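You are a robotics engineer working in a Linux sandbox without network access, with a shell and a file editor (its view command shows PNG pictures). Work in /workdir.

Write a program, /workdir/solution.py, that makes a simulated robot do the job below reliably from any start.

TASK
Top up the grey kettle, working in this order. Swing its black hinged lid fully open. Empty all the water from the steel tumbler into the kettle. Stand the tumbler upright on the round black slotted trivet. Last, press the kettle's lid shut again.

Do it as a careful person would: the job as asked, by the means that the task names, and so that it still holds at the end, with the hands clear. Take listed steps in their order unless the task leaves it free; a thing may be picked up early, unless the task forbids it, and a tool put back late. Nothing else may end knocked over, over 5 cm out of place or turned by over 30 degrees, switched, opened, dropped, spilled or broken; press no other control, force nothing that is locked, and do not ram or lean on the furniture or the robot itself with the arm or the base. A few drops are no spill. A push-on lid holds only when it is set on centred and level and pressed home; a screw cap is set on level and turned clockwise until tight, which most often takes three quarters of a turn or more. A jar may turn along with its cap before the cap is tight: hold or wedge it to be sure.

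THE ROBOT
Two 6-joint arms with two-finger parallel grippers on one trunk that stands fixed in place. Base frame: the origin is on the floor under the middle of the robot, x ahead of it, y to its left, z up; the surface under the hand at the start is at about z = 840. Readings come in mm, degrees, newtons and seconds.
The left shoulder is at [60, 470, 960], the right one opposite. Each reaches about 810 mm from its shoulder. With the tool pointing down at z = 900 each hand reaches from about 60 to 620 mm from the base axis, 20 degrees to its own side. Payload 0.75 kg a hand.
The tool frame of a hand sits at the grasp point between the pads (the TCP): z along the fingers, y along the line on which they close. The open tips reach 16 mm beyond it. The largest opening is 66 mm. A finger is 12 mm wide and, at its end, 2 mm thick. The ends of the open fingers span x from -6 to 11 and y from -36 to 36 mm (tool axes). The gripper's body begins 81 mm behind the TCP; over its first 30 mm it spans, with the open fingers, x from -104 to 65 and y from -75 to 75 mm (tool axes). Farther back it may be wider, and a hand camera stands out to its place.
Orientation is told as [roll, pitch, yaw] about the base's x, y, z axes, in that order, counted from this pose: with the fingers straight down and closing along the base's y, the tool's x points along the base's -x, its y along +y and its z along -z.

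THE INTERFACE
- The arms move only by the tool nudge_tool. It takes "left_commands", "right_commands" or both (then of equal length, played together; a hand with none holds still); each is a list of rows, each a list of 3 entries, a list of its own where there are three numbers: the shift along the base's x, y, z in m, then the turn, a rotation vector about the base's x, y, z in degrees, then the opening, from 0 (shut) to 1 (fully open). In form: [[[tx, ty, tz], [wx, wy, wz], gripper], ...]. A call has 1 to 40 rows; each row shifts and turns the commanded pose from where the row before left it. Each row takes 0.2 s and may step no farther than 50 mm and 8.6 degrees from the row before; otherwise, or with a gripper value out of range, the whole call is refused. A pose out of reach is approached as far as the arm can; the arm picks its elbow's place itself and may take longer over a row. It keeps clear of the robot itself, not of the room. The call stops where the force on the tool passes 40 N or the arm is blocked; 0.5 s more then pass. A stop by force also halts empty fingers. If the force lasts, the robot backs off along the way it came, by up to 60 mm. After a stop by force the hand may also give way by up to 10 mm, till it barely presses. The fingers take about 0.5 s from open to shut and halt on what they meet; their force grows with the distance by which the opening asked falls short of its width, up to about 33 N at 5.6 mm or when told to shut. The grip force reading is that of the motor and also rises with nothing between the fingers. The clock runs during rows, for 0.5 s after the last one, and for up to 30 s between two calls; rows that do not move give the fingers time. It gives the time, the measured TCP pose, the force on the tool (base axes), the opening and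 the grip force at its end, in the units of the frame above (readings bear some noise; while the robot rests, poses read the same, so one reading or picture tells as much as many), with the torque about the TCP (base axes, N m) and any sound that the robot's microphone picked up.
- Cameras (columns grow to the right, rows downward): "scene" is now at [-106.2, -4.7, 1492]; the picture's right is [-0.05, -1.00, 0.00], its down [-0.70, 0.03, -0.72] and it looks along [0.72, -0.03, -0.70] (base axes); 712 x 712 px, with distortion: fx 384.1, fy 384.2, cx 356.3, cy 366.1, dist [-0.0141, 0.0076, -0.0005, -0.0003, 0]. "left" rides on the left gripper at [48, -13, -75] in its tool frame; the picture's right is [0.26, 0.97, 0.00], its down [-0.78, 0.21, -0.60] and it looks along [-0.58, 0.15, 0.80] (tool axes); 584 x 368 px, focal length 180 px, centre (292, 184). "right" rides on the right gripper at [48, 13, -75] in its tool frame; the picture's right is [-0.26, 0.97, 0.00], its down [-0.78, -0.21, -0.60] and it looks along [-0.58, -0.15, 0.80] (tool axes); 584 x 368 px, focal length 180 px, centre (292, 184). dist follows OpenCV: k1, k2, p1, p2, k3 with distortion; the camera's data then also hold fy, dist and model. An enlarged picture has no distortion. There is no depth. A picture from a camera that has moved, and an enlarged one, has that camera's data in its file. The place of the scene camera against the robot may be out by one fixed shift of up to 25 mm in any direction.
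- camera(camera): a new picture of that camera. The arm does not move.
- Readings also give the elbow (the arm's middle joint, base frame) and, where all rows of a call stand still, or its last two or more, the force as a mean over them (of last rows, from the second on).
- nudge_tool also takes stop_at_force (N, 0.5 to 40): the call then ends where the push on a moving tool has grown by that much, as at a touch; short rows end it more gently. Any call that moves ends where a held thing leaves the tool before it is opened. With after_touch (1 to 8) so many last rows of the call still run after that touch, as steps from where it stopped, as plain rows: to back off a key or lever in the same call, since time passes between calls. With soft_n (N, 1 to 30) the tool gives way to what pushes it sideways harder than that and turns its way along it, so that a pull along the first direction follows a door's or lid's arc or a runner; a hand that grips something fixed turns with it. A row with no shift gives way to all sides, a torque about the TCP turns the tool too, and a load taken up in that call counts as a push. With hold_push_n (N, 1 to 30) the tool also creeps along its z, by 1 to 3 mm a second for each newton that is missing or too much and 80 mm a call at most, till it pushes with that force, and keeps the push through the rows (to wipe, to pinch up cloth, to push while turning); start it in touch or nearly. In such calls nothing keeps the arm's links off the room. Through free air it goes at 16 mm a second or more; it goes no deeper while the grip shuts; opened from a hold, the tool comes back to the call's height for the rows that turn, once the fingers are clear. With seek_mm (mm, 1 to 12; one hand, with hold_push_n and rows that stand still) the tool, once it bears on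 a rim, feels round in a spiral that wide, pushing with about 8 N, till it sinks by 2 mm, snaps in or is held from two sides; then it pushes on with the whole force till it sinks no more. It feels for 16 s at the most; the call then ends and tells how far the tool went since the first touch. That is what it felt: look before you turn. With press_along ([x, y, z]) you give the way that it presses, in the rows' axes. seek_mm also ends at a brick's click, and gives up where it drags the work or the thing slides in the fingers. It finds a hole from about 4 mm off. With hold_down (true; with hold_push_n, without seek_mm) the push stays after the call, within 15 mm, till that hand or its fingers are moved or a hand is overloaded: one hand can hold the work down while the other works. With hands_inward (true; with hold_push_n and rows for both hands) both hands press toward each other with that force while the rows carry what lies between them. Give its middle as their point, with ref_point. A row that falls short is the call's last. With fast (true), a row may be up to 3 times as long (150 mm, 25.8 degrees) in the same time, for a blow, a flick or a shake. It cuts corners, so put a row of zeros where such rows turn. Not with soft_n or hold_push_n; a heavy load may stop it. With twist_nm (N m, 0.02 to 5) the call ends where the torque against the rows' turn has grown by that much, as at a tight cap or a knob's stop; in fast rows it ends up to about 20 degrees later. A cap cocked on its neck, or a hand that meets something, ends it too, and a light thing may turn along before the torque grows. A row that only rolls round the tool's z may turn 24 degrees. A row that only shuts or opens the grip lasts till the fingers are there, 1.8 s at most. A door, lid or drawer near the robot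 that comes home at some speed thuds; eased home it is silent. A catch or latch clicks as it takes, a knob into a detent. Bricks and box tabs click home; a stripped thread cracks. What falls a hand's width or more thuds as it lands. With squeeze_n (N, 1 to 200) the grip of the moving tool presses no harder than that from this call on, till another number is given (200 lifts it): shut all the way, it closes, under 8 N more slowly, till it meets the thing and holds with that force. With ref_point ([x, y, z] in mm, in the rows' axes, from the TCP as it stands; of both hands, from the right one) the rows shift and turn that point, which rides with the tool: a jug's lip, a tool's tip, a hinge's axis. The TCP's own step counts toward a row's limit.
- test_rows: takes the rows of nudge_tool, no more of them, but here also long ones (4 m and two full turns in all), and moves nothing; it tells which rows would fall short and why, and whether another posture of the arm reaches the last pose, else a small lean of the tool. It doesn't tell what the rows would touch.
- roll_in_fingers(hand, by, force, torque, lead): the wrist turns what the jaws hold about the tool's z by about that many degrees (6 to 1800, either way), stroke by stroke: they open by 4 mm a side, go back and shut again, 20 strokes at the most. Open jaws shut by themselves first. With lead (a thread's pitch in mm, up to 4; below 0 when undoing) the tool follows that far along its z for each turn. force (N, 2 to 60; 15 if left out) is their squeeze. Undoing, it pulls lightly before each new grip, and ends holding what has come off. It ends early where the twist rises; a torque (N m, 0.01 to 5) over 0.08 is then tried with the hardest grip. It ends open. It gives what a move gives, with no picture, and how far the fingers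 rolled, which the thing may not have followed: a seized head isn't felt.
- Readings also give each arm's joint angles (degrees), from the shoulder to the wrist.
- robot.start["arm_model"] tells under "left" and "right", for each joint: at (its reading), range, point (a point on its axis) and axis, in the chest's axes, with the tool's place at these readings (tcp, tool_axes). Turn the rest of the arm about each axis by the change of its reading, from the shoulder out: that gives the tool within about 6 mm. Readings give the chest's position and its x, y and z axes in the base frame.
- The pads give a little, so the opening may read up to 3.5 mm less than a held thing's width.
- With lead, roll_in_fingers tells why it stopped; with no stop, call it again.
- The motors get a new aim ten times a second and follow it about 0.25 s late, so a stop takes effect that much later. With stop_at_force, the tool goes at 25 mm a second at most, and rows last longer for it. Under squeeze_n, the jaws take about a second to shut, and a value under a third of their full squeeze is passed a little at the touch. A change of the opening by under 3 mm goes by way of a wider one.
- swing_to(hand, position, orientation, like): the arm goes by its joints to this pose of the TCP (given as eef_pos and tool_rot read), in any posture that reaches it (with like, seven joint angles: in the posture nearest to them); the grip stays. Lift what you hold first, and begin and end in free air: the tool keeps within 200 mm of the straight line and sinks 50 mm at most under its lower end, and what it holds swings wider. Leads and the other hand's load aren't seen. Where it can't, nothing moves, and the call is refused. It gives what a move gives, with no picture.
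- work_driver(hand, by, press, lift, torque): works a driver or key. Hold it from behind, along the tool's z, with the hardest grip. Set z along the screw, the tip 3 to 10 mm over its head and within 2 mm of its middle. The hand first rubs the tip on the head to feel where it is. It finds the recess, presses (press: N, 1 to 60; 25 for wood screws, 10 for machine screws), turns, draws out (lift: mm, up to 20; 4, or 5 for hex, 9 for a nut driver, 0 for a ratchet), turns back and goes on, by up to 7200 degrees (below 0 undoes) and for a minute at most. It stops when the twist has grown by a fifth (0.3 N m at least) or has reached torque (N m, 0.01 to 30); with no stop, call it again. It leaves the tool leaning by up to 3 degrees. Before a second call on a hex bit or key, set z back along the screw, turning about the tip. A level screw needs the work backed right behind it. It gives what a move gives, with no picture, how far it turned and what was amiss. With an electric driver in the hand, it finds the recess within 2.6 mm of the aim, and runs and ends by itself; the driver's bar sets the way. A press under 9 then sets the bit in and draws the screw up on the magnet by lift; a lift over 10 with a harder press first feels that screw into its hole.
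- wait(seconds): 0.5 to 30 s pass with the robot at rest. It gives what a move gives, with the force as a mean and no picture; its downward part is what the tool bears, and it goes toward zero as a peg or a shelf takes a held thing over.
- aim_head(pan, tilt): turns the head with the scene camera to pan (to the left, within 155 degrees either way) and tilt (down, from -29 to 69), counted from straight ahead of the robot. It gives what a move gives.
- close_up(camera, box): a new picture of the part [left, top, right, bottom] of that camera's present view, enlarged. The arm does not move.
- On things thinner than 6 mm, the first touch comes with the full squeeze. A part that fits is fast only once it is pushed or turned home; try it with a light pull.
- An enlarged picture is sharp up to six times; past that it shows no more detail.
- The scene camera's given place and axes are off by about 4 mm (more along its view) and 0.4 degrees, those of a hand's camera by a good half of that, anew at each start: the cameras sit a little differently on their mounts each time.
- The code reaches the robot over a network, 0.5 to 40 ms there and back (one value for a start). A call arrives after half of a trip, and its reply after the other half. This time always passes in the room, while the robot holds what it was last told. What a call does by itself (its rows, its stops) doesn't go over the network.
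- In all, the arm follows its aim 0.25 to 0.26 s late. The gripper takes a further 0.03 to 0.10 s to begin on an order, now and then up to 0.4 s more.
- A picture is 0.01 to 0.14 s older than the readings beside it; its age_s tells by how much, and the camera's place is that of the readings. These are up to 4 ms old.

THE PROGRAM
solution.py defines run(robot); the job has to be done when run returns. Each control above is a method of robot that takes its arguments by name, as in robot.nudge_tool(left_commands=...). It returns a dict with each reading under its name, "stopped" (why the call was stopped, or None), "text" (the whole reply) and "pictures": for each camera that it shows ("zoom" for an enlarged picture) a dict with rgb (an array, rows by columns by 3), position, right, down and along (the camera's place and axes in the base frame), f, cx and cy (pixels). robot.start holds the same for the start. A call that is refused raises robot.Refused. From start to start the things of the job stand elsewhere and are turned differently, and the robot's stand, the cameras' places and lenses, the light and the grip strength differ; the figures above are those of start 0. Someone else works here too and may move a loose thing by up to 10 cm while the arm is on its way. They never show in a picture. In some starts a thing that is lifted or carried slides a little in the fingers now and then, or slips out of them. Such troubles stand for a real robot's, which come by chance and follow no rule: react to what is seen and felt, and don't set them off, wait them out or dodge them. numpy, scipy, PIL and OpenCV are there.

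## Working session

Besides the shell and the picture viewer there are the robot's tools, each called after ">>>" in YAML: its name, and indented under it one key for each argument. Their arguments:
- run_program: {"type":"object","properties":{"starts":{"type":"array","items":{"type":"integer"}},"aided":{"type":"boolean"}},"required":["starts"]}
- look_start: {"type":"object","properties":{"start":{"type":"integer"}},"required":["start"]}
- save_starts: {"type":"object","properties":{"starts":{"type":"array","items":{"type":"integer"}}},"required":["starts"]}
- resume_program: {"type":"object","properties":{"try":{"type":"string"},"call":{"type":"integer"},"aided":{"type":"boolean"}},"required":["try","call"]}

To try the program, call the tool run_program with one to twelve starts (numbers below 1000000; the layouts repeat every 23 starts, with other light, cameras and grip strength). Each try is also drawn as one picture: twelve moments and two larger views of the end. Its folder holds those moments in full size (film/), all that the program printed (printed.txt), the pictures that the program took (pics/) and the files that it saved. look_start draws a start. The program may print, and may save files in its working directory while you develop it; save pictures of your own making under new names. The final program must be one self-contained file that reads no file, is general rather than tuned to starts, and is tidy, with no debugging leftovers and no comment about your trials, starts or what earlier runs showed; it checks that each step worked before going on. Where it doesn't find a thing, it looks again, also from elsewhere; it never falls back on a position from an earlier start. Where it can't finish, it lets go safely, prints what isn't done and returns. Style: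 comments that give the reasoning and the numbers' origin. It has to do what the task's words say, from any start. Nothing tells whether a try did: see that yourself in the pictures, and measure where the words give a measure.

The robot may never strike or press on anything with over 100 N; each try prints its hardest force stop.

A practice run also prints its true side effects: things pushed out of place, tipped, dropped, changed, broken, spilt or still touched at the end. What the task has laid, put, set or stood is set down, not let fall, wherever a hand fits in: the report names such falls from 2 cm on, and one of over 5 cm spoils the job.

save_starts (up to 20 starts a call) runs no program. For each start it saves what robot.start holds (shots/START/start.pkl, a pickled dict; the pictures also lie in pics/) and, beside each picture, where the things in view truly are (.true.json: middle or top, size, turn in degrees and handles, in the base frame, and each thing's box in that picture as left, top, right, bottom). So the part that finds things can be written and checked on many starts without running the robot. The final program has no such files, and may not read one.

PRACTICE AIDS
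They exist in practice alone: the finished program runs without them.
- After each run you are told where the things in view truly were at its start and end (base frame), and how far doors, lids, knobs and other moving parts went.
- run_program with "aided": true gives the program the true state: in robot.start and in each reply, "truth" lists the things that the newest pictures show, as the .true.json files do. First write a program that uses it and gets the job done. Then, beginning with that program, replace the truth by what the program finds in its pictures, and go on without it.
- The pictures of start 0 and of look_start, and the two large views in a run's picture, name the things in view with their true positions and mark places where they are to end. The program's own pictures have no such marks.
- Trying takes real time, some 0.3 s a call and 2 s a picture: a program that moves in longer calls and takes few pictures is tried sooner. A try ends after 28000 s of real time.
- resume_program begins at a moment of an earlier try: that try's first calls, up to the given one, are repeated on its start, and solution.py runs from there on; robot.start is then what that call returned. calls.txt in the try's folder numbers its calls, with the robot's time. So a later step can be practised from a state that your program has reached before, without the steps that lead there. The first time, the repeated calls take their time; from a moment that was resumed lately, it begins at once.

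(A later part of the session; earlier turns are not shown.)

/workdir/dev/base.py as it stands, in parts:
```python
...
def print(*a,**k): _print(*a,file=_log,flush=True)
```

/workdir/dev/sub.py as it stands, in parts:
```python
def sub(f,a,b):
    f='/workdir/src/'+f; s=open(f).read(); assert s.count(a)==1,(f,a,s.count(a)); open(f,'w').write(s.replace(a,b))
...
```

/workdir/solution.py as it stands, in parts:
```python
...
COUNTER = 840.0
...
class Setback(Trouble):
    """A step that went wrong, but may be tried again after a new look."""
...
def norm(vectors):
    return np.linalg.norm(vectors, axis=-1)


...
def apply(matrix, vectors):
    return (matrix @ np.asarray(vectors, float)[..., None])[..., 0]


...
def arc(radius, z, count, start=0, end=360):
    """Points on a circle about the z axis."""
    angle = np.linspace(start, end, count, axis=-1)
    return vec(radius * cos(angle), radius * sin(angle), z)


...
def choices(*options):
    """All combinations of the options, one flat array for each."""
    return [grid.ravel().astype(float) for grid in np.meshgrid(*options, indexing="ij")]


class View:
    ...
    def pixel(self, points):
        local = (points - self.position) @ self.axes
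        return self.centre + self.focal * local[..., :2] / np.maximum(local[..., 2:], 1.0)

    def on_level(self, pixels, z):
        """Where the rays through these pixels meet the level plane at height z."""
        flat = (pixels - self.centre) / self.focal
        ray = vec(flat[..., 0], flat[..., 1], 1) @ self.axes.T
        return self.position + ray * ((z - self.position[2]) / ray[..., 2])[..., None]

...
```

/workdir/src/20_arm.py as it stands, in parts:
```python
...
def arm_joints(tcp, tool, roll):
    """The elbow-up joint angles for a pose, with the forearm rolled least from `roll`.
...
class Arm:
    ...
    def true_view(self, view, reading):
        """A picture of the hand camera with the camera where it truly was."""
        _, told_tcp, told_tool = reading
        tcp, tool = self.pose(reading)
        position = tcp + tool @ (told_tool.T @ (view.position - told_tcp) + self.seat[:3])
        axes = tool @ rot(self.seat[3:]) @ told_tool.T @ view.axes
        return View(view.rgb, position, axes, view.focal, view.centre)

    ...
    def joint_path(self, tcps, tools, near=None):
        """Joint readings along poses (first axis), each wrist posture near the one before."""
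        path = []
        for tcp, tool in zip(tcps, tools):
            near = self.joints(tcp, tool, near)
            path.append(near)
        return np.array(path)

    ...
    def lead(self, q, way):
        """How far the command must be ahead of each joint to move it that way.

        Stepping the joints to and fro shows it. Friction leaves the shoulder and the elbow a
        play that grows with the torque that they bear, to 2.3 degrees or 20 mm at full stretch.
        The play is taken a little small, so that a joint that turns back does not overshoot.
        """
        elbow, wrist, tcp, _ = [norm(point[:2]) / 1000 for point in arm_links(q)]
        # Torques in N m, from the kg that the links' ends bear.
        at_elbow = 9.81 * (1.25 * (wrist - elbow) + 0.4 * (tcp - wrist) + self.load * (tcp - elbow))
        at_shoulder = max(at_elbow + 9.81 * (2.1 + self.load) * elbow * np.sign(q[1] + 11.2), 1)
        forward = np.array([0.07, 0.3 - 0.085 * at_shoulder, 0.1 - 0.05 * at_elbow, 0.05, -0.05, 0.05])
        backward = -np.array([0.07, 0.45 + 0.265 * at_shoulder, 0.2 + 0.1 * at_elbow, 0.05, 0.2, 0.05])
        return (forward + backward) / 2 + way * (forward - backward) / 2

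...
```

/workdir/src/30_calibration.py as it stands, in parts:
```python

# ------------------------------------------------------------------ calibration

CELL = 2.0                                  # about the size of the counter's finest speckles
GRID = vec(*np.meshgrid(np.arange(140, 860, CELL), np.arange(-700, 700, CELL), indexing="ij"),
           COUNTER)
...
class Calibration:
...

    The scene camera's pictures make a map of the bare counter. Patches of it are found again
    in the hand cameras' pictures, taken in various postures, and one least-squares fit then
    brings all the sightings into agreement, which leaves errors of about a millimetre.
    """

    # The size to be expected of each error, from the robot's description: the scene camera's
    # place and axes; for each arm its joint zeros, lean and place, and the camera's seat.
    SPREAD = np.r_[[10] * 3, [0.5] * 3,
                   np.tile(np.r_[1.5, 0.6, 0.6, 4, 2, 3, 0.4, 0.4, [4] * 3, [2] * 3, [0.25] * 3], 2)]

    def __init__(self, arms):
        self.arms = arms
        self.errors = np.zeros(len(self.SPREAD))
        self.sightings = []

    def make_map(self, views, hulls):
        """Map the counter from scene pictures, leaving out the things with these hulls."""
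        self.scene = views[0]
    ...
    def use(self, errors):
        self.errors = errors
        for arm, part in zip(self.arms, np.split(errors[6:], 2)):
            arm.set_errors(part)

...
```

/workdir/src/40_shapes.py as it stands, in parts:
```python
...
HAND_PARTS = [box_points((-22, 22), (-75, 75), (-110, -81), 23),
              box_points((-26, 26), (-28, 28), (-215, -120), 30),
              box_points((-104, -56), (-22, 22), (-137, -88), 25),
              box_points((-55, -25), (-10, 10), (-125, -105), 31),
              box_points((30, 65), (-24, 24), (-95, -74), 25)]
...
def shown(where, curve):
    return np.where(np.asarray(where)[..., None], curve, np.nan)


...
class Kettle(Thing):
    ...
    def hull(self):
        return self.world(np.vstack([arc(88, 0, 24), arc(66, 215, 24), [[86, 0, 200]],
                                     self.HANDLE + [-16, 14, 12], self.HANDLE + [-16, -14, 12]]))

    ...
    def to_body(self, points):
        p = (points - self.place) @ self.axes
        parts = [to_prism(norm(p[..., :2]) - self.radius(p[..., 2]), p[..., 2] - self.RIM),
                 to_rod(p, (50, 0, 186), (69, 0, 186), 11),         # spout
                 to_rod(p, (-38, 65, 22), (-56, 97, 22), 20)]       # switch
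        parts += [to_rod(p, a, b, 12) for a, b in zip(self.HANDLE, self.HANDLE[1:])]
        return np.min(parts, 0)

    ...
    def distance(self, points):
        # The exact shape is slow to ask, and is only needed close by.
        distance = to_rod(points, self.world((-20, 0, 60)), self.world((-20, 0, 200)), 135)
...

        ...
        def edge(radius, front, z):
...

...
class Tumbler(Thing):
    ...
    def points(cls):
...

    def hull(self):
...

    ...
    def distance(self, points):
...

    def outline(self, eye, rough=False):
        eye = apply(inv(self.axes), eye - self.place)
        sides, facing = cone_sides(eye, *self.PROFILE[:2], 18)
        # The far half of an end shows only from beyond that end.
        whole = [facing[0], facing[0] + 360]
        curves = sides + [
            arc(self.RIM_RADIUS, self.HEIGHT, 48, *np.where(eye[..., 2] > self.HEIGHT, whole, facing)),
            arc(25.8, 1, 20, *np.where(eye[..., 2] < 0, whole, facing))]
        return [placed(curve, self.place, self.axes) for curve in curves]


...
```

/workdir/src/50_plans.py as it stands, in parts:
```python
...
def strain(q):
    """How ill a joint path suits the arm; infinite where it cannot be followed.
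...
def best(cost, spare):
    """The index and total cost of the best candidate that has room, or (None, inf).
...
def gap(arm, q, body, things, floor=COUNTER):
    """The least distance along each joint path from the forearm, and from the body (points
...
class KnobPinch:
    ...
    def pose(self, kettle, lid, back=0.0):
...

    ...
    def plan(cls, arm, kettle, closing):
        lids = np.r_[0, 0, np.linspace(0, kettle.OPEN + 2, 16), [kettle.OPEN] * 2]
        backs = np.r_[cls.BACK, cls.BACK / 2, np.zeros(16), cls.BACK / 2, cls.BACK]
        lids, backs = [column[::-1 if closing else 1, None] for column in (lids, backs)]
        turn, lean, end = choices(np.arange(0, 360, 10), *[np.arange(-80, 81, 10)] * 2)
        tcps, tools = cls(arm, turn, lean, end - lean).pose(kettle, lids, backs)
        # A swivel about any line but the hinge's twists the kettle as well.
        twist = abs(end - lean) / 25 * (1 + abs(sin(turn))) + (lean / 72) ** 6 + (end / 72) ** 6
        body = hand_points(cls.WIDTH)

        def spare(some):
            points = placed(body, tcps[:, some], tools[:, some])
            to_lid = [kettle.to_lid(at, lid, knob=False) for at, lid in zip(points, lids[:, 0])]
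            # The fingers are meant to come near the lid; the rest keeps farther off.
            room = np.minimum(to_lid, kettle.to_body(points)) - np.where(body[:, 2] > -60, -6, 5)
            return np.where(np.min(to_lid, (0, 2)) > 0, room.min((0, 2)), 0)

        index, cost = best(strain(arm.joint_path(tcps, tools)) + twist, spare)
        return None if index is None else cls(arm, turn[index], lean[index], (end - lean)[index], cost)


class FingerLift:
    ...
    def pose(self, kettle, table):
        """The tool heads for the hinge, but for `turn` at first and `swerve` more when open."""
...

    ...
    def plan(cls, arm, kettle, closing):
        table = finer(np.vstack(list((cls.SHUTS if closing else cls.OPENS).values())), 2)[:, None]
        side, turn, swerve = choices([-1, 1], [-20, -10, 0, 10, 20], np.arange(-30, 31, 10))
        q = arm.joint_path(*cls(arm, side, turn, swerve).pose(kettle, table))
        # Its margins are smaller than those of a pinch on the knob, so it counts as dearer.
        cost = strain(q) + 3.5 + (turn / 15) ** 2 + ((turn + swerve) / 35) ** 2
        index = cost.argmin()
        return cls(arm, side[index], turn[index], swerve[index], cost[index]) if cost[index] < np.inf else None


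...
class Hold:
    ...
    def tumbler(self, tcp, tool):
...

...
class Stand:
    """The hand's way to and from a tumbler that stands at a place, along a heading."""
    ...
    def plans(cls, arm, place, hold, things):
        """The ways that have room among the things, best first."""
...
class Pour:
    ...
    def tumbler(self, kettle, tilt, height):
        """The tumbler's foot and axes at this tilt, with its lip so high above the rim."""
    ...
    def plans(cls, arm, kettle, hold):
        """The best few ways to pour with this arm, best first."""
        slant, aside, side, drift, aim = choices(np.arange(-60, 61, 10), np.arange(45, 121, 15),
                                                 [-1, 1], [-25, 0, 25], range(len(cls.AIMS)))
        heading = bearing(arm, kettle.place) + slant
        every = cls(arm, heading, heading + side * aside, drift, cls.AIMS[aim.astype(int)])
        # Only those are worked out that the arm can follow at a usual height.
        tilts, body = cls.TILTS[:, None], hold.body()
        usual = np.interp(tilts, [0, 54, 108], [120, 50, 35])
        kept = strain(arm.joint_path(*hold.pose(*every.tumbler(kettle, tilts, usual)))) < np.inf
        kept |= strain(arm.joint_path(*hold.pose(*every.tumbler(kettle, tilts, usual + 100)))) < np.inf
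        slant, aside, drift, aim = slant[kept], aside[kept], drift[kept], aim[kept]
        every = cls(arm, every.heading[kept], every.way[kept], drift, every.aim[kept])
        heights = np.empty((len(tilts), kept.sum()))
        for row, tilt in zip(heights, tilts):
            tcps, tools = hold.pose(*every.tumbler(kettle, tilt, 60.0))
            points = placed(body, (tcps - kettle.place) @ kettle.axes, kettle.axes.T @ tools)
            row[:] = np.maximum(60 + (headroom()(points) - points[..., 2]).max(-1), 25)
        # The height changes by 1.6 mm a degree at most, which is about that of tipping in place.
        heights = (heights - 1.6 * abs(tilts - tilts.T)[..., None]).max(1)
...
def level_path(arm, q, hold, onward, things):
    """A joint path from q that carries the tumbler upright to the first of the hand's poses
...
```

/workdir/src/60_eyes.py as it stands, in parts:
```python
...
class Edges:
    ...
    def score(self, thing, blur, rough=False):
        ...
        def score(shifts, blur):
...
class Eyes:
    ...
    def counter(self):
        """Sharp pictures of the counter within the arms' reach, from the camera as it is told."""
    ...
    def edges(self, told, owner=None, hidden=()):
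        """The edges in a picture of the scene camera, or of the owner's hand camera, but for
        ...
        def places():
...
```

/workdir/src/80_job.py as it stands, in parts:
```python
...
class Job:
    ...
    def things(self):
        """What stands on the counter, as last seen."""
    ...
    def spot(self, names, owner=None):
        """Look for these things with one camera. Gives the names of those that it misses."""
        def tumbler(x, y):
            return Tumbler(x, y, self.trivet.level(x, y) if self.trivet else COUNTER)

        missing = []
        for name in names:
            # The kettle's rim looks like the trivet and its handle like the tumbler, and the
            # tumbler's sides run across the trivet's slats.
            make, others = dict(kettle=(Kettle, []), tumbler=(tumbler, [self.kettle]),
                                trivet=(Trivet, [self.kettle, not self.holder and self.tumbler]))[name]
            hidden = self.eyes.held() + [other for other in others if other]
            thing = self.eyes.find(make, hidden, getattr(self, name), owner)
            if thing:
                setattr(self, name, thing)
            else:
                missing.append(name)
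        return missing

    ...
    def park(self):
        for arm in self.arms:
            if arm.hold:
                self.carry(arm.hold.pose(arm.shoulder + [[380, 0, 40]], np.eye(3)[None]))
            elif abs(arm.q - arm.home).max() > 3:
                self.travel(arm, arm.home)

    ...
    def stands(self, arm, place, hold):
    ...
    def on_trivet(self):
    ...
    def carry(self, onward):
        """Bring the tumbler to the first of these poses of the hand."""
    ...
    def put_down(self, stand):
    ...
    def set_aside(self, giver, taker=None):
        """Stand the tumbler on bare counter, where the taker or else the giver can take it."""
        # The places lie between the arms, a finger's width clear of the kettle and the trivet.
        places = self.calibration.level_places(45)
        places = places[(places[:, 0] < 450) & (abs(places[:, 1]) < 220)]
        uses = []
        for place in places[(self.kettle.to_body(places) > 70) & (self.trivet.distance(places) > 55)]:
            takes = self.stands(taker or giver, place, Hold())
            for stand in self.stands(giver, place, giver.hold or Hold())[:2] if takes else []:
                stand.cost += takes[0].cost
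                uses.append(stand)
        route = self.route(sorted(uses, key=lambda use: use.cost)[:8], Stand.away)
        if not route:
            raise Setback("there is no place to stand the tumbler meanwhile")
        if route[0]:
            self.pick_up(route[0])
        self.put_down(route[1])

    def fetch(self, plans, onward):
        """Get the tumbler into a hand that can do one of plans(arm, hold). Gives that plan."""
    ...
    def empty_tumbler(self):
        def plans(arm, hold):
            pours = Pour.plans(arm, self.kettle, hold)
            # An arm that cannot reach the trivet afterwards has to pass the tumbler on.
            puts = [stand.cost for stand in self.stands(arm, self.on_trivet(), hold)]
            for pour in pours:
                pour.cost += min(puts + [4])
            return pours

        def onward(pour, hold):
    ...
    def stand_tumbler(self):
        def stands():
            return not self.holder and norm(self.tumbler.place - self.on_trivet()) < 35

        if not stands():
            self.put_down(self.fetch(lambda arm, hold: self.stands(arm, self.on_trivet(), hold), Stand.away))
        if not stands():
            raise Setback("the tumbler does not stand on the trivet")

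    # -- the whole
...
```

```bash
cd /workdir && cat src/60_eyes.py; cat dev/trace.py; cat dev/inject.py
```

```text
# ------------------------------------------------------------------ eyes

class Edges:
    """The way in which edges run at each pixel of a view, to match outlines against.

    Only an edge's direction counts, not its contrast, which varies with the light and with
    what the steel mirrors. The counter's speckles run every way and add up to nothing.
    """

    def __init__(self, view, solids):
        self.view = view
        log = np.log(cv2.GaussianBlur(view.rgb.astype(np.float32), (0, 0), 1.0) + 12)
        # Brightness and greenness: the black things differ from the counter mostly in tint.
        dy, dx = np.gradient(log @ np.float32([[1 / 3, -1], [1 / 3, 2], [1 / 3, -1]]), axis=(0, 1))
        xx, yy, xy = [(a * b).sum(2) for a, b in ((dx, dx), (dy, dy), (dx, dy))]
        free = np.ones(xx.shape, np.float32)
        for points in solids:
            corners = view.pixel(points[view.depth(points) > 5]).astype(np.int32)
            if len(corners):
                cv2.fillConvexPoly(free, cv2.convexHull(corners), 0)
        # Cosine and sine of twice the direction; they fade out at the grain's 4 % a pixel.
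        strength = xx + yy + 0.04 ** 2
        field = np.dstack([(yy - xx) / strength * free, -2 * xy / strength * free, free])
        self.blurred = functools.cache(lambda blur: cv2.GaussianBlur(field, (0, 0), blur))

    def match(self, curves, blur):
        """How many pieces of an outline lie on edges, and how many are in view. With the edges
        blurred by some mm, a rough guess matches too."""
        pixels = [self.view.pixel(curve) for curve in curves]
        middle = np.concatenate([p[..., 1:, :] + p[..., :-1, :] for p in pixels], -2) / 2 - 0.5
        dx, dy = np.nan_to_num(np.concatenate([np.diff(p, axis=-2) for p in pixels], -2)).T
        scale = self.view.focal / max(np.median(self.view.depth(curves[0])), 50)
        found = cv2.remap(self.blurred(round(max(blur * scale, 0.7), 1)),
                          np.nan_to_num(middle, nan=-9).astype(np.float32).reshape(-1, len(dx), 2),
                          None, cv2.INTER_LINEAR).reshape(middle.shape[:-1] + (3,)).T
        along = (found[0] * (dx ** 2 - dy ** 2) + found[1] * 2 * dx * dy) / (dx ** 2 + dy ** 2 + 1e-9)
        return along.sum(0), found[2].sum(0)

    def score(self, thing, blur, rough=False):
        return self.match(thing.outline(self.view.position, rough), blur)[0]

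    def quality(self, thing):
        """The share of the outline in view that lies on edges; None if too little is in view."""
        curves = thing.outline(self.view.position)
        matched, in_view = self.match(curves, 0.6)
        return matched / in_view if in_view > 0.27 * np.isfinite(np.vstack(curves)[:, 0]).sum() else None

    def fitted(self, thing, rough=False):
        """The thing shifted along the counter to where it matches best, within some 20 mm."""
        def score(shifts, blur):
            return self.score(thing.shifted(*shifts), blur, rough)

        shifts = np.array(choices(*[np.arange(-21, 22, 1.5)] * 2))
        return thing.shifted(*refine(score, shifts[:, score(shifts, 1).argmax()], (0.7, 0.3)))

    def grain(self, points):
        """How far the edges at a 2-d array of points all run one way, from 0 to 1."""
        total = self.view.sample(self.blurred(2.0), points).sum((0, 1))
        return norm(total[:2]) / max(total[2], 1)


def refine(score, guess, sizes=(3, 1.5, 0.7, 0.3)):
    """Climb to the best score(guesses, blur) near a guess, in ever finer steps. A degree moves
    the outlines by about a millimetre, so all numbers take the same steps."""
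    steps = np.array(choices(*[[0, -1, 1]] * len(guess)))
    for size in sizes:
        for _ in range(6):
            index = score(guess[:, None] + size * steps, max(size, 0.6)).argmax()
            guess = guess + size * steps[:, index]
            if index == 0:
                break
    return guess


class Eyes:
    def __init__(self, robot, arms, calibration):
        self.robot, self.arms, self.calibration = robot, arms, calibration
        self.scene = View.of(robot.start["pictures"]["scene"])

    # -- pictures

    def picture(self, arm):
        return View.of(self.robot.camera(camera=arm.side)["pictures"][arm.side])

    def enlarged(self, camera, wide, point, reach):
        """The part of a camera's wide view that shows so many mm round a point."""
        size = np.array(wide.rgb.shape[1::-1])
        half = min(reach * wide.focal / max(wide.depth(point), 50), size.min() / 2 - 1)
        middle = np.clip(wide.pixel(point), half, size - half)
        box = np.r_[middle - half, middle + half].astype(int).tolist()
        return View.of(self.robot.close_up(camera=camera, box=box)["pictures"]["zoom"])

    def counter(self):
        """Sharp pictures of the counter within the arms' reach, from the camera as it is told."""
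        return [self.enlarged("scene", self.scene, vec(450, y, COUNTER), 330) for y in (250, -250)]

    def edges(self, told, owner=None, hidden=()):
        """The edges in a picture of the scene camera, or of the owner's hand camera, but for
        what the arms and the hidden things cover."""
        solids = [thing.hull() for thing in hidden]
        for arm in self.arms:
            elbow, wrist, tcp, tool = arm.links(arm.q)
            parts = fingers(arm.opening) + ([] if arm is owner else HAND_PARTS)
            solids += [placed(part * [1.1, 1.05, 1], tcp, tool) for part in parts]
            if arm is not owner:
                joint = box_points(*[(-35, 35)] * 3, 100)
                solids += [np.vstack([elbow + joint, end + joint]) for end in (wrist, arm.base)]
        return Edges(owner.true_view(told, owner.reading) if owner
                     else told.moved(self.calibration.errors[:6]), solids)

    def held(self):
        return [arm.hold.tumbler(*arm.pose()) for arm in self.arms if arm.hold]

    # -- things

    def find(self, make, hidden, last=None, owner=None):
        """Look for a thing with the scene camera or the owner's hand camera. Gives it or None.

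        make(x, y) gives the thing sought at a place. A close look goes to where it was last
        seen, and then to the places that match best all over the arms' reach.
        """
        camera, wide = (owner.side, self.picture(owner)) if owner else ("scene", self.scene)

        def places():
            if last:
                yield last.place[:2]
            whole = wide if owner else self.enlarged(camera, wide, vec(470, -40, 900), 520)
            whole = self.edges(whole, owner, hidden)
            xs, ys = np.arange(190.0, 740, 5), np.arange(-520.0, 500, 5)
            scores = np.array([whole.score(make(x, ys), 2.5, rough=True) for x in xs])
            for _ in range(6):
                i, j = np.unravel_index(scores.argmax(), scores.shape)
                scores[max(i - 6, 0):i + 7, max(j - 6, 0):j + 7] = -np.inf
                yield xs[i], ys[j]

        winner, highest = None, make(0, 0).GOOD
        for thing in itertools.starmap(make, places()):
            edges = self.edges(self.enlarged(camera, wide, *thing.window()), owner, hidden)
            thing, quality = self.examine(edges, edges.fitted(thing, rough=True))
            if quality > highest:
                winner, highest = thing, quality
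            if highest > thing.GOOD + 0.1:
                break
        return winner

    def examine(self, edges, thing):
        """Look closely at a thing that is about here. Gives it and how well it matches."""
        # Bowls and pots have rims like the trivet's. Their grain is near 0.1; slats give over 0.3.
        if isinstance(thing, Trivet) and edges.grain(thing.slats()) < 0.2:
            return thing, 0
        if isinstance(thing, Kettle):
            thing = self.turn_kettle(edges, *thing.place[:2])
        return thing, edges.quality(thing) or 0

    def turn_kettle(self, edges, x, y):
        """Find the heading and the lid's angle of a kettle that stands about here."""
        def score(guesses, blur):
            return edges.score(Kettle(*guesses), blur)

        # The lid rests only shut or beyond 75 degrees; from anywhere between it falls shut.
        fits = []
        for lid in (1, Kettle.OPEN - 2):
            guesses = np.array(choices([x], [y], np.arange(0, 360, 4), [lid]))
            # Edges run side by side here, so a fit may catch on a wrong one: several are tried.
            fits += [refine(score, guesses[:, i], sizes) for i in np.argsort(-score(guesses, 2))[:2]
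                     for sizes in ((3, 1.5, 0.7, 0.3), (1.2, 0.7, 0.3))]
        # An open lid has the longer outline, of which some ten pieces match by chance.
        return Kettle(*max(fits, key=lambda fit: score(fit, 0.6) - 10 * (fit[3] > 20)))

    def gauge(self, kettle):
        """Set the scene camera's height roughly, by how large the kettle looks. To the camera,
        a kettle that seems to float by some mm is the same as hanging that much lower itself."""
        edges = self.edges(self.enlarged("scene", self.scene, *kettle.window()))
        ray = kettle.window()[0] - edges.view.position
        fits = [edges.fitted(kettle.shifted(*z * ray / ray[2])) for z in range(-24, 25, 4)]
        self.calibration.errors[2] -= max(fits, key=lambda fit: edges.score(fit, 0.6)).place[2] - COUNTER

    def follow(self, thing, arm=None):
        """A thing as it is seen now, or None if it is not where it was.

        The scene camera tells, unless an arm is in its way. This arm's own camera shares the
        errors of its hand, in height too, so it has the last word where it sees the thing well.
        """
        far = self.edges(self.enlarged("scene", self.scene, *thing.window()), None, self.held())
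        seen = far.fitted(thing)
        quality = far.quality(seen)
        if quality is not None:
            if quality < thing.GOOD:
                return None
            thing = seen
        if arm:
            near = self.edges(self.picture(arm), arm)
            # The small cost of a shift holds the thing in place where its outline tells little.
            seen = thing.shifted(*refine(lambda shift, blur: near.score(thing.shifted(*shift), blur)
                                         - 0.1 * norm(shift.T) ** 2, np.zeros(3)))
            close_quality = near.quality(seen)
            if close_quality is not None and close_quality > 0.5:
                return seen
            if close_quality is not None and close_quality < (0.25 if quality else thing.GOOD):
                return None
        return thing

    def in_hand(self, arm):
        """How the tumbler sits in the fingers now. It can slide between the pads and swivel
        about the line on which they close."""
        pose, last = arm.pose(), arm.hold.numbers
        edges = self.edges(self.enlarged("scene", self.scene, *arm.hold.tumbler(*pose).window()))

        def score(guesses, blur, doubt=0.3):
            change = norm((guesses.T - last) * [1, 1, 1, 3])
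            return edges.score(Hold(*guesses).tumbler(*pose), blur) - doubt * change

        # One fit starts from a match near the last hold, and one from the best match at all.
        guesses = last[:, None] + choices(*[np.arange(-far, far + 1, 3) for far in (18, 33, 24)], [0])
        fits = [refine(score, guesses[:, score(guesses, 2.5, doubt).argmax()], (1.5, 0.7, 0.3))
                for doubt in (0.3, 0.05)]
        hold = Hold(*max(fits, key=lambda fit: score(fit, 0.6)))
        if (edges.quality(hold.tumbler(*pose)) or 0) > 0.42:
            return hold
        # Too little of it shows. It tapers, so a long slide shows in the opening as well, which
        # reads 3.5 mm under its width and gives the height to about 10 mm.
        felt = np.interp((arm.opening + 3.5) / 2, *Tumbler.PROFILE.T[::-1])
        return Hold(last[0], felt, *last[2:]) if felt > last[1] + 10 else arm.hold

# ---- development only
import pickle, sys, time, traceback
_log=open('log.txt','w') if __name__=='<run_path>' else sys.stdout
np.set_printoptions(precision=1,suppress=True,linewidth=200)
def log(*a): print(*a,file=_log,flush=True)
def truth(t):
    T={}
    for o in t: T.setdefault(o['name'],{}).update(o)
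    return T
def true_kettle(T):
    l=T['kettle lid']; y=T['kettle']['yaw']; h=vec(cos(y),sin(y),0); o=np.array(l['pivot'])-61.5*h
    return Kettle(o[0],o[1],y+180,l['now'])
class Spy:
    def __init__(s,robot): s.robot=robot; s.start=robot.start; s.Refused=robot.Refused; s.T=truth(robot.start.get('truth') or []); s.n=0; s.last=robot.start; s.pics=0
    def __getattr__(s,name):
        def call(**k):
            try: r=getattr(s.robot,name)(**k)
            except s.Refused as e:
                s.n+=1; log('   ! refused',s.n,name,str(e)[:150]); raise
            s.n+=1; T=truth(r.get('truth') or [])
            if 'left_eef_pos' in r: s.last=r
            if r.get('stopped') or r.get('heard'): log('   !',s.n,name,r.get('stopped'),r.get('heard'),r.get('left_force'),r.get('right_force'))
            for n in ('kettle','steel tumbler','trivet'):
                if n in T and 'centre' in T[n] and 'centre' in s.T.get(n,{}):
                    d=np.subtract(T[n]['centre'],s.T[n]['centre']); near=min(norm(np.subtract(s.last[a+'_eef_pos'],T[n]['centre'])) for a in SIDES)
                    if norm(d)>3 and not(n=='steel tumbler' and near<45): log('   ! moved',s.n,name,n,d,'yaw',s.T[n]['yaw'],T[n]['yaw'],'nearest tcp',round(near),'t',r.get('time'))
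            for n in T: s.T.setdefault(n,{}).update(T[n])
            return r
        return call
def tell(thing,T):
    if thing is None: return 'None'
    if isinstance(thing,Kettle):
        o=f'kettle {thing.place} h{thing.heading:.1f} lid{thing.lid:.1f}'
        if T: k=true_kettle(T); o+=f' (err {thing.place-k.place} h{wrap(thing.heading-k.heading):.1f} lid{k.lid:.1f})'
    elif isinstance(thing,Trivet):
        o=f'trivet {thing.place}'
        if T: o+=f" (err {thing.place[:2]-T['trivet']['top'][:2]})"
    else:
        o=f'cup {thing.place}'
        if T: o+=f" (err {thing.place+[0,0,48.5]-T['steel tumbler']['centre']} tilt {T['steel tumbler']['tilt']})"
    return o
def short(x):
    if hasattr(x,'cost'): return type(x).__name__+str({k:(v.side if k=='arm' else np.round(v,1).tolist()) for k,v in vars(x).items()})
    return x if isinstance(x,(str,bool)) else x.side if isinstance(x,Arm) else ''
def traced(name):
    f=getattr(Job,name)
    def g(self,*a,**k):
        t=time.process_time()
        if name not in('look','confirm','check_hold'): log('>',name,*[short(x) for x in a],'call',self.robot.n,'t',self.robot.last['time'])
        try: r=f(self,*a,**k)
        except Exception as e:
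            log('<!',name,'raised',repr(e),'call',self.robot.n); raise
        T=self.robot.T
        if name=='look': log('  look',self.robot.n,*[tell(x,T) for x in self.things()],'cpu',round(time.process_time()-t,1))
        elif name=='confirm': log('  confirm',self.robot.n,short(a[1]) if a[1:] else '',tell(getattr(self,a[0]),T))
        elif name=='check_hold':
            arm=a[0]; c=arm.hold.tumbler(*arm.pose()); o=''
            if T: u=T['steel tumbler']; o=f"err {c.axes.T@(c.place+c.axes@[0,0,48.5]-u['centre'])} true tilt {u['tilt']}"
            log('  hold',self.robot.n,arm.hold.numbers,'open',arm.opening,'tilt',round(acos(c.axes[2,2]),1),o)
        elif name in('lower','fetch'): log('< ',name,short(r))
        return r
    setattr(Job,name,g)
for n in 'calibrate look confirm check_hold swing_by_knob swing_by_edge shut_lid lower pick_up put_down tip_out set_aside fetch empty_tumbler withdraw'.split(): traced(n)
_follow=Arm.follow
def follow(self,path,*a,**k):
    r=_follow(self,path,*a,**k); d=self.q-path[-1]; e=self.pose()[0]-self.links(np.asarray(path[-1]))[2]
    if abs(d).max()>4 or norm(e)>10: log('   ! off the path',self.side,'q',self.q,'meant',path[-1],'tcp error',e,'call',self.robot.n)
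    return r
Arm.follow=follow
_solve=Calibration.solve
def solve(self):
    n=len(self.sightings); _solve(self); log('   sightings',n,[self.count(a) for a in self.arms],'worst misfit',max(round(float(np.median(abs(m))),2) for m in self.misfits(self.errors)))
    log('   errors',np.round(self.errors,2).tolist())
Calibration.solve=solve
_grain=Edges.grain
def grain(self,p):
    g=_grain(self,p); log('      grain',p.mean((0,1)),round(float(g),2)); return g
Edges.grain=grain
_quality=Edges.quality
def quality(self,thing):
    q=_quality(self,thing); log('      q',type(thing).__name__,thing.place,None if q is None else round(float(q),2),'hand' if self.view.position[0]>0 else ''); return q
Edges.quality=quality
_run=run
def run(robot):
    spy=Spy(robot)
    try: _run(spy)
    except Exception: log(traceback.format_exc()); raise
    log('END calls',spy.n,'t',spy.last['time'])
_settle=Arm.settle; _send=Arm.send
MOVES=[]
def settle(self,tcp,tool,*a,**k):
    n=self.robot.n; self.trace=[self.pose()[0]-tcp]; self.goal=tcp
    _settle(self,tcp,tool,*a,**k)
    log('    settle',self.side,'calls',self.robot.n-n,'e',int(self.q[2]),'left',self.trace[-1],round(norm(rotvec(tool@self.pose()[1].T)),1),'z',np.array(self.trace)[:,2],'BAD' if norm(self.trace[-1])>2.5 else ''); self.goal=None
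Arm.settle=settle
def send(self,steps,*a,**k):
    q0,c0,w0=self.q,self.command,self.way
    try: _send(self,steps,*a,**k)
    finally:
        MOVES.append(dict(side=self.side,n=self.robot.n,q0=q0,c0=c0,w0=w0,aim=np.array(steps[-1]),steps=len(steps),c=self.command,w=self.way,q=self.q,bias=self.bias,load=self.load,settle=getattr(self,'goal',None) is not None,reading=self.reading,t=self.reply['time']))
        pickle.dump(MOVES,open('moves.pkl','wb'))
    if getattr(self,'goal',None) is not None: self.trace.append(self.pose()[0]-self.goal)
Arm.send=send
_gauge=Eyes.gauge
def gauge(self,k): _gauge(self,k); log('   gauge',self.calibration.errors[2])
Eyes.gauge=gauge

# ---- development only: injected troubles
_run2=run
def run(robot):
    seed=int(np.asarray(robot.start['pictures']['scene']['rgb'])[100].astype(int).sum()); rng=np.random.default_rng(seed)
    todo=set(KINDS); log('INJECT',todo)
    def off():
        a=rng.uniform(0,360); r=rng.uniform(30,100); return r*cos(a),r*sin(a)
    def before(method,kind,thing,when=lambda *a,**k:True):
        f=getattr(Job,method)
        def g(self,*a,**k):
            if kind in todo and when(*a,**k):
                todo.discard(kind); d=off(); log('INJECT',kind,np.array(d)); setattr(self,thing,getattr(self,thing).shifted(*d))
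            return f(self,*a,**k)
        setattr(Job,method,g)
    before('swing_lid','open','kettle',lambda closing: not closing)
    before('swing_lid','shut','kettle',lambda closing: closing)
    before('empty_tumbler','pour','kettle')
    before('empty_tumbler','cup','tumbler')
    before('stand_tumbler','trivet','trivet')
    move=Arm.move
    def m(self,poses,pace,*a,**k):
        if 'slip' in todo and self.hold and pace==(6,4):
            todo.discard('slip'); log('INJECT slip')
            move(self,(poses[0][:1],poses[1][:1]),pace); self.set_grip(OPENING); self.grip=0.0
            return move(self,(poses[0][1:],poses[1][1:]),pace)
        return move(self,poses,pace,*a,**k)
    def m2(self,poses,pace,*a,**k):
        if 'out' in todo and self.hold and pace==(6,4):
            todo.discard('out'); log('INJECT out'); tcp,tool=poses[0][:1]-[0,0,7],poses[1][:1]
            move(self,(tcp,tool),pace); self.set_grip(OPENING); back=tool[0][:,2]*[1,1,0]; back=back/norm(back)
            move(self,(tcp-55*back,tool),pace); self.set_grip(0); return
        return m(self,poses,pace,*a,**k)
    Arm.move=m2
    in_hand=Eyes.in_hand; late=rng.random()<.6; delta=np.array([-5,-20,16,0.]) if rng.random()<.5 else np.array([-5,-10,-14,0.]); state={}
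    def ih(self,arm):
        if 'swivel' not in todo: return in_hand(self,arm)
        t=arm.hold.tumbler(*arm.pose()); high=t.place[2]>COUNTER+150
        if (high and not late) or acos(t.axes[2,2])>30:
            todo.discard('swivel'); log('INJECT swivel shows, late',late,delta); return in_hand(self,arm)
        return Hold(*Hold().numbers+delta) if state.get('pour') else in_hand(self,arm)
    Eyes.in_hand=ih
    fetch=Job.fetch; aside=Job.set_aside
    def f2(self,*a):
        state['pour']=self.full; return fetch(self,*a)
    def a2(self,*a):
        state['pour']=False; r=aside(self,*a); state['pour']=self.full; return r
    Job.fetch=f2; Job.set_aside=a2
    _run2(robot)
```

```bash
cd /workdir && cat dev/sub.py; for f in src/*.py; do awk -v f=$f 'length>100{print f":"NR": "length": "$0}' $f; done; python3 -m pyflakes --version; python3 -m pycodestyle --version; python3 --version
```

```text
def sub(f,a,b):
    f='/workdir/src/'+f; s=open(f).read(); assert s.count(a)==1,(f,a,s.count(a)); open(f,'w').write(s.replace(a,b))
def between(f,a,b,new):
    f='/workdir/src/'+f; s=open(f).read(); i=s.index(a); j=s.index(b,i); open(f,'w').write(s[:i]+new+s[j:])
src/20_arm.py:134: 101:         return arm_joints(apply(self.lean.T, tcp - self.base), self.lean.T @ tool, roll) - self.zeros
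src/20_arm.py:157: 103:         forward = np.array([0.07, 0.3 - 0.085 * at_shoulder, 0.1 - 0.05 * at_elbow, 0.05, -0.05, 0.05])
src/20_arm.py:158: 103:         backward = -np.array([0.07, 0.45 + 0.265 * at_shoulder, 0.2 + 0.1 * at_elbow, 0.05, 0.2, 0.05])
src/20_arm.py:191: 104:                         orientation=turn.tolist(), like=np.insert(command * self.mirror, 2, 0).tolist())
src/30_calibration.py:39: 101:                    np.tile(np.r_[1.5, 0.6, 0.6, 4, 2, 3, 0.4, 0.4, [4] * 3, [2] * 3, [0.25] * 3], 2)]
src/30_calibration.py:128: 101:         self.sightings.append((arm, arm.reading, told, self.scene.pixel(points[good]), pixels[good]))
src/30_calibration.py:140: 102:         return [(arm.true_view(told, reading).pixel(scene.on_level(mapped, COUNTER)) - pixels).ravel()
src/40_shapes.py:177: 102:         curves += [shown((rise < 0) | ((rise < 0.4) & ((curve * toward)[..., :2].sum(-1) > 0)), curve)
src/40_shapes.py:218: 103:             arc(self.RIM_RADIUS, self.HEIGHT, 48, *np.where(eye[..., 2] > self.HEIGHT, whole, facing)),
src/40_shapes.py:241: 101:         return COUNTER + self.HEIGHT * (np.hypot(x - self.place[0], y - self.place[1]) < self.RADIUS)
src/40_shapes.py:249: 102:         return [self.place[..., None, :] + arc(radius, z, 73) for radius, z in ((89.2, 17), (82, 18))]
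src/50_plans.py:119: 103:         return None if index is None else cls(arm, turn[index], lean[index], (end - lean)[index], cost)
src/50_plans.py:165: 111:         return cls(arm, side[index], turn[index], swerve[index], cost[index]) if cost[index] < np.inf else None
src/50_plans.py:187: 104:         index, cost = best(cost, lambda some: gap(arm, q[:, some], np.vstack(HAND_PARTS), [kettle]) - 8)
src/50_plans.py:275: 104:         i, j = np.moveaxis(np.clip(points[..., :2] / cell + half + 0.5, 0, 2 * half).astype(int), -1, 0)
src/50_plans.py:332: 103:         kept |= strain(arm.joint_path(*hold.pose(*every.tumbler(kettle, tilts, usual + 100)))) < np.inf
src/50_plans.py:352: 112:             plans.append(cls(arm, every.heading[i], every.way[i], drift[i], every.aim[i], heights[:, i], total))
src/50_plans.py:387: 108:     rest = arm.joint_path(*[np.repeat(part[:, None], paths.shape[1], 1) for part in onward], near=paths[-1])
src/60_eyes.py:38: 102:         along = (found[0] * (dx ** 2 - dy ** 2) + found[1] * 2 * dx * dy) / (dx ** 2 + dy ** 2 + 1e-9)
src/60_eyes.py:48: 105:         return matched / in_view if in_view > 0.27 * np.isfinite(np.vstack(curves)[:, 0]).sum() else None
src/60_eyes.py:178: 105:         self.calibration.errors[2] -= max(fits, key=lambda fit: edges.score(fit, 0.6)).place[2] - COUNTER
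src/60_eyes.py:216: 102:         guesses = last[:, None] + choices(*[np.arange(-far, far + 1, 3) for far in (18, 33, 24)], [0])
src/80_job.py:53: 103:                                 trivet=(Trivet, [self.kettle, not self.holder and self.tumbler]))[name]
src/80_job.py:112: 101:             self.calibration.make_map(self.eyes.counter(), [thing.hull() for thing in self.things()])
src/80_job.py:157: 112:             stages = [np.linspace(lid, 4, 14), [0.0]] if closing else [np.linspace(lid, 78, 14), [81.0], [83.0]]
src/80_job.py:325: 102:                 cost += level_path(use.arm, q, hold, onward(use, hold), [self.kettle, self.trivet])[1]
src/80_job.py:336: 102:         for place in places[(self.kettle.to_body(places) > 70) & (self.trivet.distance(places) > 55)]:
src/80_job.py:420: 109:             self.put_down(self.fetch(lambda arm, hold: self.stands(arm, self.on_trivet(), hold), Stand.away))
Python 3.13.15
python3.13: No module named pyflakes
python3.13: No module named pycodestyle
```

```bash
cd /workdir && cp -r src /tmp/src_before && cat > /tmp/tidy.py <<'EOF'
exec(open('/workdir/dev/sub.py').read())
open('/workdir/src/00_head.py','w').write('''"""Tops up the kettle: opens its lid, empties the tumbler into it, stands the tumbler on the
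trivet and presses the lid shut.

The hands truly lie some degrees from where they are read, while the open fingers pass the
tumbler by only 4 mm. So both arms and all three cameras are first calibrated against the
speckles of the counter. The things are then found by matching their outlines to the edges in
enlarged pictures, and every motion is chosen from many candidates, by how well the arm can
follow it and how much room it leaves. A thing is looked at again just before it is touched,
and each step's result is looked at before the next one begins. After a setback all things are
found anew and the step is planned again.
"""

''')
sub('80_job.py','''                self.carry(arm.hold.pose(arm.shoulder + [[380, 0, 40]], np.eye(3)[None]))
''','''                # Ahead of its own shoulder, and so high that the wrist is bent by 20 degrees.
                self.carry(arm.hold.pose(arm.shoulder + [[410, 0, 130]], np.eye(3)[None]))
''')
sub('20_arm.py','''        return arm_joints(apply(self.lean.T, tcp - self.base), self.lean.T @ tool, roll) - self.zeros
''','''        local = apply(self.lean.T, tcp - self.base)
        return arm_joints(local, self.lean.T @ tool, roll) - self.zeros
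''')
sub('20_arm.py','''        at_elbow = 9.81 * (1.25 * (wrist - elbow) + 0.4 * (tcp - wrist) + self.load * (tcp - elbow))
        at_shoulder = max(at_elbow + 9.81 * (2.1 + self.load) * elbow * np.sign(q[1] + 11.2), 1)
        forward = np.array([0.07, 0.3 - 0.085 * at_shoulder, 0.1 - 0.05 * at_elbow, 0.05, -0.05, 0.05])
        backward = -np.array([0.07, 0.45 + 0.265 * at_shoulder, 0.2 + 0.1 * at_elbow, 0.05, 0.2, 0.05])
''','''        at_elbow = 9.81 * (1.25 * (wrist - elbow) + 0.4 * (tcp - wrist) + self.load * (tcp - elbow))
        at_shoulder = max(at_elbow + 9.81 * (2.1 + self.load) * elbow * np.sign(q[1] + 11.2), 1)
        forward = np.r_[0.07, 0.3 - 0.085 * at_shoulder, 0.1 - 0.05 * at_elbow, 0.05, -0.05, 0.05]
        backward = -np.r_[0.07, 0.45 + 0.265 * at_shoulder, 0.2 + 0.1 * at_elbow, 0.05, 0.2, 0.05]
''')
sub('20_arm.py','''                        orientation=turn.tolist(), like=np.insert(command * self.mirror, 2, 0).tolist())
''','''                        orientation=turn.tolist(),
                        like=np.insert(command * self.mirror, 2, 0).tolist())
''')
sub('30_calibration.py','''
# ------------------------------------------------------------------ calibration
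''','''

# ------------------------------------------------------------------ calibration
''')
sub('30_calibration.py','''    SPREAD = np.r_[[10] * 3, [0.5] * 3,
                   np.tile(np.r_[1.5, 0.6, 0.6, 4, 2, 3, 0.4, 0.4, [4] * 3, [2] * 3, [0.25] * 3], 2)]
''','''    ARM_SPREAD = np.r_[1.5, 0.6, 0.6, 4, 2, 3, 0.4, 0.4, [4] * 3, [2] * 3, [0.25] * 3]
    SPREAD = np.r_[[10] * 3, [0.5] * 3, ARM_SPREAD, ARM_SPREAD]
''')
sub('30_calibration.py','''        self.sightings.append((arm, arm.reading, told, self.scene.pixel(points[good]), pixels[good]))
''','''        mapped = self.scene.pixel(points[good])
        self.sightings.append((arm, arm.reading, told, mapped, pixels[good]))
''')
sub('30_calibration.py','''        return [(arm.true_view(told, reading).pixel(scene.on_level(mapped, COUNTER)) - pixels).ravel()
                for arm, reading, told, mapped, pixels in self.sightings]
''','''        return [np.ravel(arm.true_view(told, reading).pixel(scene.on_level(mapped, COUNTER)) - seen)
                for arm, reading, told, mapped, seen in self.sightings]
''')
sub('40_shapes.py','''        curves += [shown((rise < 0) | ((rise < 0.4) & ((curve * toward)[..., :2].sum(-1) > 0)), curve)
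                   for curve in edge(52.8, 37.6, self.LID_UNDER)]
''','''        for curve in edge(52.8, 37.6, self.LID_UNDER):
            near = (curve * toward)[..., :2].sum(-1) > 0
            curves.append(shown((rise < 0) | ((rise < 0.4) & near), curve))
''')
sub('40_shapes.py','''        curves = sides + [
            arc(self.RIM_RADIUS, self.HEIGHT, 48, *np.where(eye[..., 2] > self.HEIGHT, whole, facing)),
            arc(25.8, 1, 20, *np.where(eye[..., 2] < 0, whole, facing))]
''','''        rim = np.where(eye[..., 2] > self.HEIGHT, whole, facing)
        foot = np.where(eye[..., 2] < 0, whole, facing)
        curves = sides + [arc(self.RIM_RADIUS, self.HEIGHT, 48, *rim), arc(25.8, 1, 20, *foot)]
''')
sub('40_shapes.py','''        return COUNTER + self.HEIGHT * (np.hypot(x - self.place[0], y - self.place[1]) < self.RADIUS)
''','''        on_it = np.hypot(x - self.place[0], y - self.place[1]) < self.RADIUS
        return COUNTER + self.HEIGHT * on_it
''')
sub('40_shapes.py','''        return [self.place[..., None, :] + arc(radius, z, 73) for radius, z in ((89.2, 17), (82, 18))]
''','''        return [self.place[..., None, :] + edge for edge in (arc(89.2, 17, 73), arc(82, 18, 73))]
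''')
sub('50_plans.py','''        index, cost = best(strain(arm.joint_path(tcps, tools)) + twist, spare)
        return None if index is None else cls(arm, turn[index], lean[index], (end - lean)[index], cost)
''','''        i, cost = best(strain(arm.joint_path(tcps, tools)) + twist, spare)
        return None if i is None else cls(arm, turn[i], lean[i], end[i] - lean[i], cost)
''')
sub('50_plans.py','''        index = cost.argmin()
        return cls(arm, side[index], turn[index], swerve[index], cost[index]) if cost[index] < np.inf else None
''','''        i = cost.argmin()
        return cls(arm, side[i], turn[i], swerve[i], cost[i]) if cost[i] < np.inf else None
''')
sub('50_plans.py','''        index, cost = best(cost, lambda some: gap(arm, q[:, some], np.vstack(HAND_PARTS), [kettle]) - 8)
        return None if index is None else cls(arm, pitch[index], slant[index], cost)
''','''        i, cost = best(cost, lambda some: gap(arm, q[:, some], np.vstack(HAND_PARTS), [kettle]) - 8)
        return None if i is None else cls(arm, pitch[i], slant[i], cost)
''')
sub('50_plans.py','''        i, j = np.moveaxis(np.clip(points[..., :2] / cell + half + 0.5, 0, 2 * half).astype(int), -1, 0)
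        return heights[i, j]
''','''        index = np.clip(points[..., :2] / cell + half + 0.5, 0, 2 * half).astype(int)
        return heights[index[..., 0], index[..., 1]]
''')
sub('50_plans.py','''        kept = strain(arm.joint_path(*hold.pose(*every.tumbler(kettle, tilts, usual)))) < np.inf
        kept |= strain(arm.joint_path(*hold.pose(*every.tumbler(kettle, tilts, usual + 100)))) < np.inf
''','''        kept = np.min([strain(arm.joint_path(*hold.pose(*every.tumbler(kettle, tilts, height))))
                       for height in (usual, usual + 100)], 0) < np.inf
''')
sub('50_plans.py','''            plans.append(cls(arm, every.heading[i], every.way[i], drift[i], every.aim[i], heights[:, i], total))
''','''            plans.append(cls(arm, every.heading[i], every.way[i], drift[i], every.aim[i],
                             heights[:, i], total))
''')
sub('50_plans.py','''    rest = arm.joint_path(*[np.repeat(part[:, None], paths.shape[1], 1) for part in onward], near=paths[-1])
''','''    rest = arm.joint_path(*[np.repeat(part[:, None], paths.shape[1], 1) for part in onward],
                          near=paths[-1])
''')
sub('60_eyes.py','''        along = (found[0] * (dx ** 2 - dy ** 2) + found[1] * 2 * dx * dy) / (dx ** 2 + dy ** 2 + 1e-9)
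        return along.sum(0), found[2].sum(0)
''','''        along = found[0] * (dx ** 2 - dy ** 2) + found[1] * 2 * dx * dy
        return (along / (dx ** 2 + dy ** 2 + 1e-9)).sum(0), found[2].sum(0)
''')
sub('60_eyes.py','''        return matched / in_view if in_view > 0.27 * np.isfinite(np.vstack(curves)[:, 0]).sum() else None
''','''        whole = np.isfinite(np.vstack(curves)[:, 0]).sum()
        return matched / in_view if in_view > 0.27 * whole else None
''')
sub('60_eyes.py','''        self.calibration.errors[2] -= max(fits, key=lambda fit: edges.score(fit, 0.6)).place[2] - COUNTER
''','''        floating = max(fits, key=lambda fit: edges.score(fit, 0.6)).place[2] - COUNTER
        self.calibration.errors[2] -= floating
''')
sub('60_eyes.py','''        guesses = last[:, None] + choices(*[np.arange(-far, far + 1, 3) for far in (18, 33, 24)], [0])
''','''        slides = [np.arange(-far, far + 1, 3) for far in (18, 33, 24, 0)]
        guesses = last[:, None] + choices(*slides)
''')
sub('80_job.py','''            make, others = dict(kettle=(Kettle, []), tumbler=(tumbler, [self.kettle]),
                                trivet=(Trivet, [self.kettle, not self.holder and self.tumbler]))[name]
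''','''            standing = None if self.holder else self.tumbler
            make, others = dict(kettle=(Kettle, []), tumbler=(tumbler, [self.kettle]),
                                trivet=(Trivet, [self.kettle, standing]))[name]
''')
sub('80_job.py','''            self.calibration.make_map(self.eyes.counter(), [thing.hull() for thing in self.things()])
''','''            hulls = [thing.hull() for thing in self.things()]
            self.calibration.make_map(self.eyes.counter(), hulls)
''')
sub('80_job.py','''            stages = [np.linspace(lid, 4, 14), [0.0]] if closing else [np.linspace(lid, 78, 14), [81.0], [83.0]]
''','''            stages = ([np.linspace(lid, 4, 14), [0.0]] if closing
                      else [np.linspace(lid, 78, 14), [81.0], [83.0]])
''')
sub('80_job.py','''                cost += level_path(use.arm, q, hold, onward(use, hold), [self.kettle, self.trivet])[1]
''','''                things = [self.kettle, self.trivet]
                cost += level_path(use.arm, q, hold, onward(use, hold), things)[1]
''')
sub('80_job.py','''        uses = []
        for place in places[(self.kettle.to_body(places) > 70) & (self.trivet.distance(places) > 55)]:
''','''        places = places[(self.kettle.to_body(places) > 70) & (self.trivet.distance(places) > 55)]
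        uses = []
        for place in places:
''')
sub('80_job.py','''        if not stands():
            self.put_down(self.fetch(lambda arm, hold: self.stands(arm, self.on_trivet(), hold), Stand.away))
        if not stands():
            raise Setback("the tumbler does not stand on the trivet")
''','''        if not is_there():
            self.put_down(self.fetch(plans, Stand.away))
        if not is_there():
            raise Setback("the tumbler does not stand on the trivet")
''')
sub('80_job.py','''        def stands():
            return not self.holder and norm(self.tumbler.place - self.on_trivet()) < 35
''','''        def plans(arm, hold):
            return self.stands(arm, self.on_trivet(), hold)

        def is_there():
            # Within 35 mm of the middle, all of its foot is well inside the trivet's ring.
            return not self.holder and norm(self.tumbler.place - self.on_trivet()) < 35
''')
EOF
python3 /tmp/tidy.py && for f in src/*.py; do awk -v f=$f 'length>100{print f":"NR": "length": "$0}' $f; done; cat src/[0-8]*.py > solution.py && python3 -m py_compile solution.py && wc solution.py && grep -n -i -E "trial|start[s ]+[0-9]|earlier run|debug|truth|pickle|open\(" solution.py; grep -n -B3 -A1 -E "^# -{20}" solution.py | head -80
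```

```text
 1943 11897 94204 solution.py
33-    """A step that went wrong, but may be tried again after a new look."""
34-
35-
36:# ------------------------------------------------------------------ geometry
37-
--
161-        return np.log(cv2.GaussianBlur(grey, (0, 0), blur) + 12)
162-
163-
164:# ------------------------------------------------------------------ the arms
165-
--
435-        self.send([self.q], relaxed=True)
436-
437-
438:# ------------------------------------------------------------------ calibration
439-
--
595-        return sum(sighting[0] is arm for sighting in self.sightings)
596-
597-
598:# ------------------------------------------------------------------ shapes
599-# All sizes are measured in enlarged pictures from the calibrated cameras. A thing gives its
--
846-        return [self.place[..., None, :] + edge for edge in (arc(89.2, 17, 73), arc(82, 18, 73))]
847-
848-
849:# ------------------------------------------------------------------ plans
850-# A plan is chosen from many candidate paths at once. Their poses are arrays whose first axis
--
1242-    return (None if index is None else paths[:, index]), cost
1243-
1244-
1245:# ------------------------------------------------------------------ eyes
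1246-
--
1470-        return Hold(last[0], felt, *last[2:]) if felt > last[1] + 10 else arm.hold
1471-
1472-
1473:# ------------------------------------------------------------------ the job
1474-
```

```bash
cd /workdir && cat > dev/lint.py <<'EOF'
import ast,builtins,symtable,re,sys
src=open('solution.py').read(); tree=ast.parse(src)
top=symtable.symtable(src,'s','exec'); glob={s.get_name() for s in top.get_symbols() if s.is_assigned() or s.is_imported() or s.is_namespace()}
def walk(t):
    for s in t.get_symbols():
        n=s.get_name()
        if s.is_global() and s.is_referenced() and n not in glob and not hasattr(builtins,n): print('undefined',n,'in',t.get_name())
        if t.get_type()=='function' and s.is_local() and not s.is_referenced() and n not in('_','self','cls','.0'):
            if not any(n in [x.get_name() for x in c.get_symbols()] for c in t.get_children()): print('unused local',n,'in',t.get_name())
    for c in t.get_children(): walk(c)
walk(top)
names=set()
for n in ast.walk(tree):
    if isinstance(n,(ast.FunctionDef,ast.ClassDef)): names.add(n.name)
    if isinstance(n,ast.Attribute) and isinstance(n.ctx,ast.Store): names.add(n.attr)
    if isinstance(n,ast.Name) and isinstance(n.ctx,ast.Store) and n.id.isupper(): names.add(n.id)
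loads={n.id for n in ast.walk(tree) if isinstance(n,ast.Name) and isinstance(n.ctx,ast.Load)}|{n.attr for n in ast.walk(tree) if isinstance(n,ast.Attribute) and isinstance(n.ctx,ast.Load)}
print('never read:',sorted(names-loads))
EOF
python3 dev/lint.py; grep -n "\.force\|\.reply" solution.py
```

```text
unused local marks in follow
unused local scene in misfits
unused local step in box_points
unused local opening in fingers
unused local side in fingers
unused local z in cone_sides
unused local radius in cone_sides
unused local across in handle_outline
unused local seen in handle_outline
unused local rough in outline
unused local eye in outline
unused local rough in outline
unused local elbow in gap
unused local wrist in gap
unused local some in lambda
unused local closing in plan
unused local elbow in edges
unused local tcp in edges
unused local tool in edges
unused local joint in edges
unused local ray in gauge
never read: ['__init__', 'force']
251:        self.force = np.array(reply[self.side + "_force"], float)
252:        self.reply = reply
```

```bash
cd /workdir && python3 - <<'EOF'
exec(open('/workdir/dev/sub.py').read())
sub('20_arm.py','''        self.force = np.array(reply[self.side + "_force"], float)
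        self.reply = reply
''','')
s=open('dev/trace.py').read().replace("t=self.reply['time']","t=self.robot.last['time']"); open('dev/trace.py','w').write(s)
EOF
cat src/[0-8]*.py > solution.py && python3 -m py_compile solution.py && python3 dev/lint.py | tail -1; md5sum solution.py
```

```text
never read: ['__init__']
bb9db2caf9e48ad2284704f274cef5b1  solution.py
```

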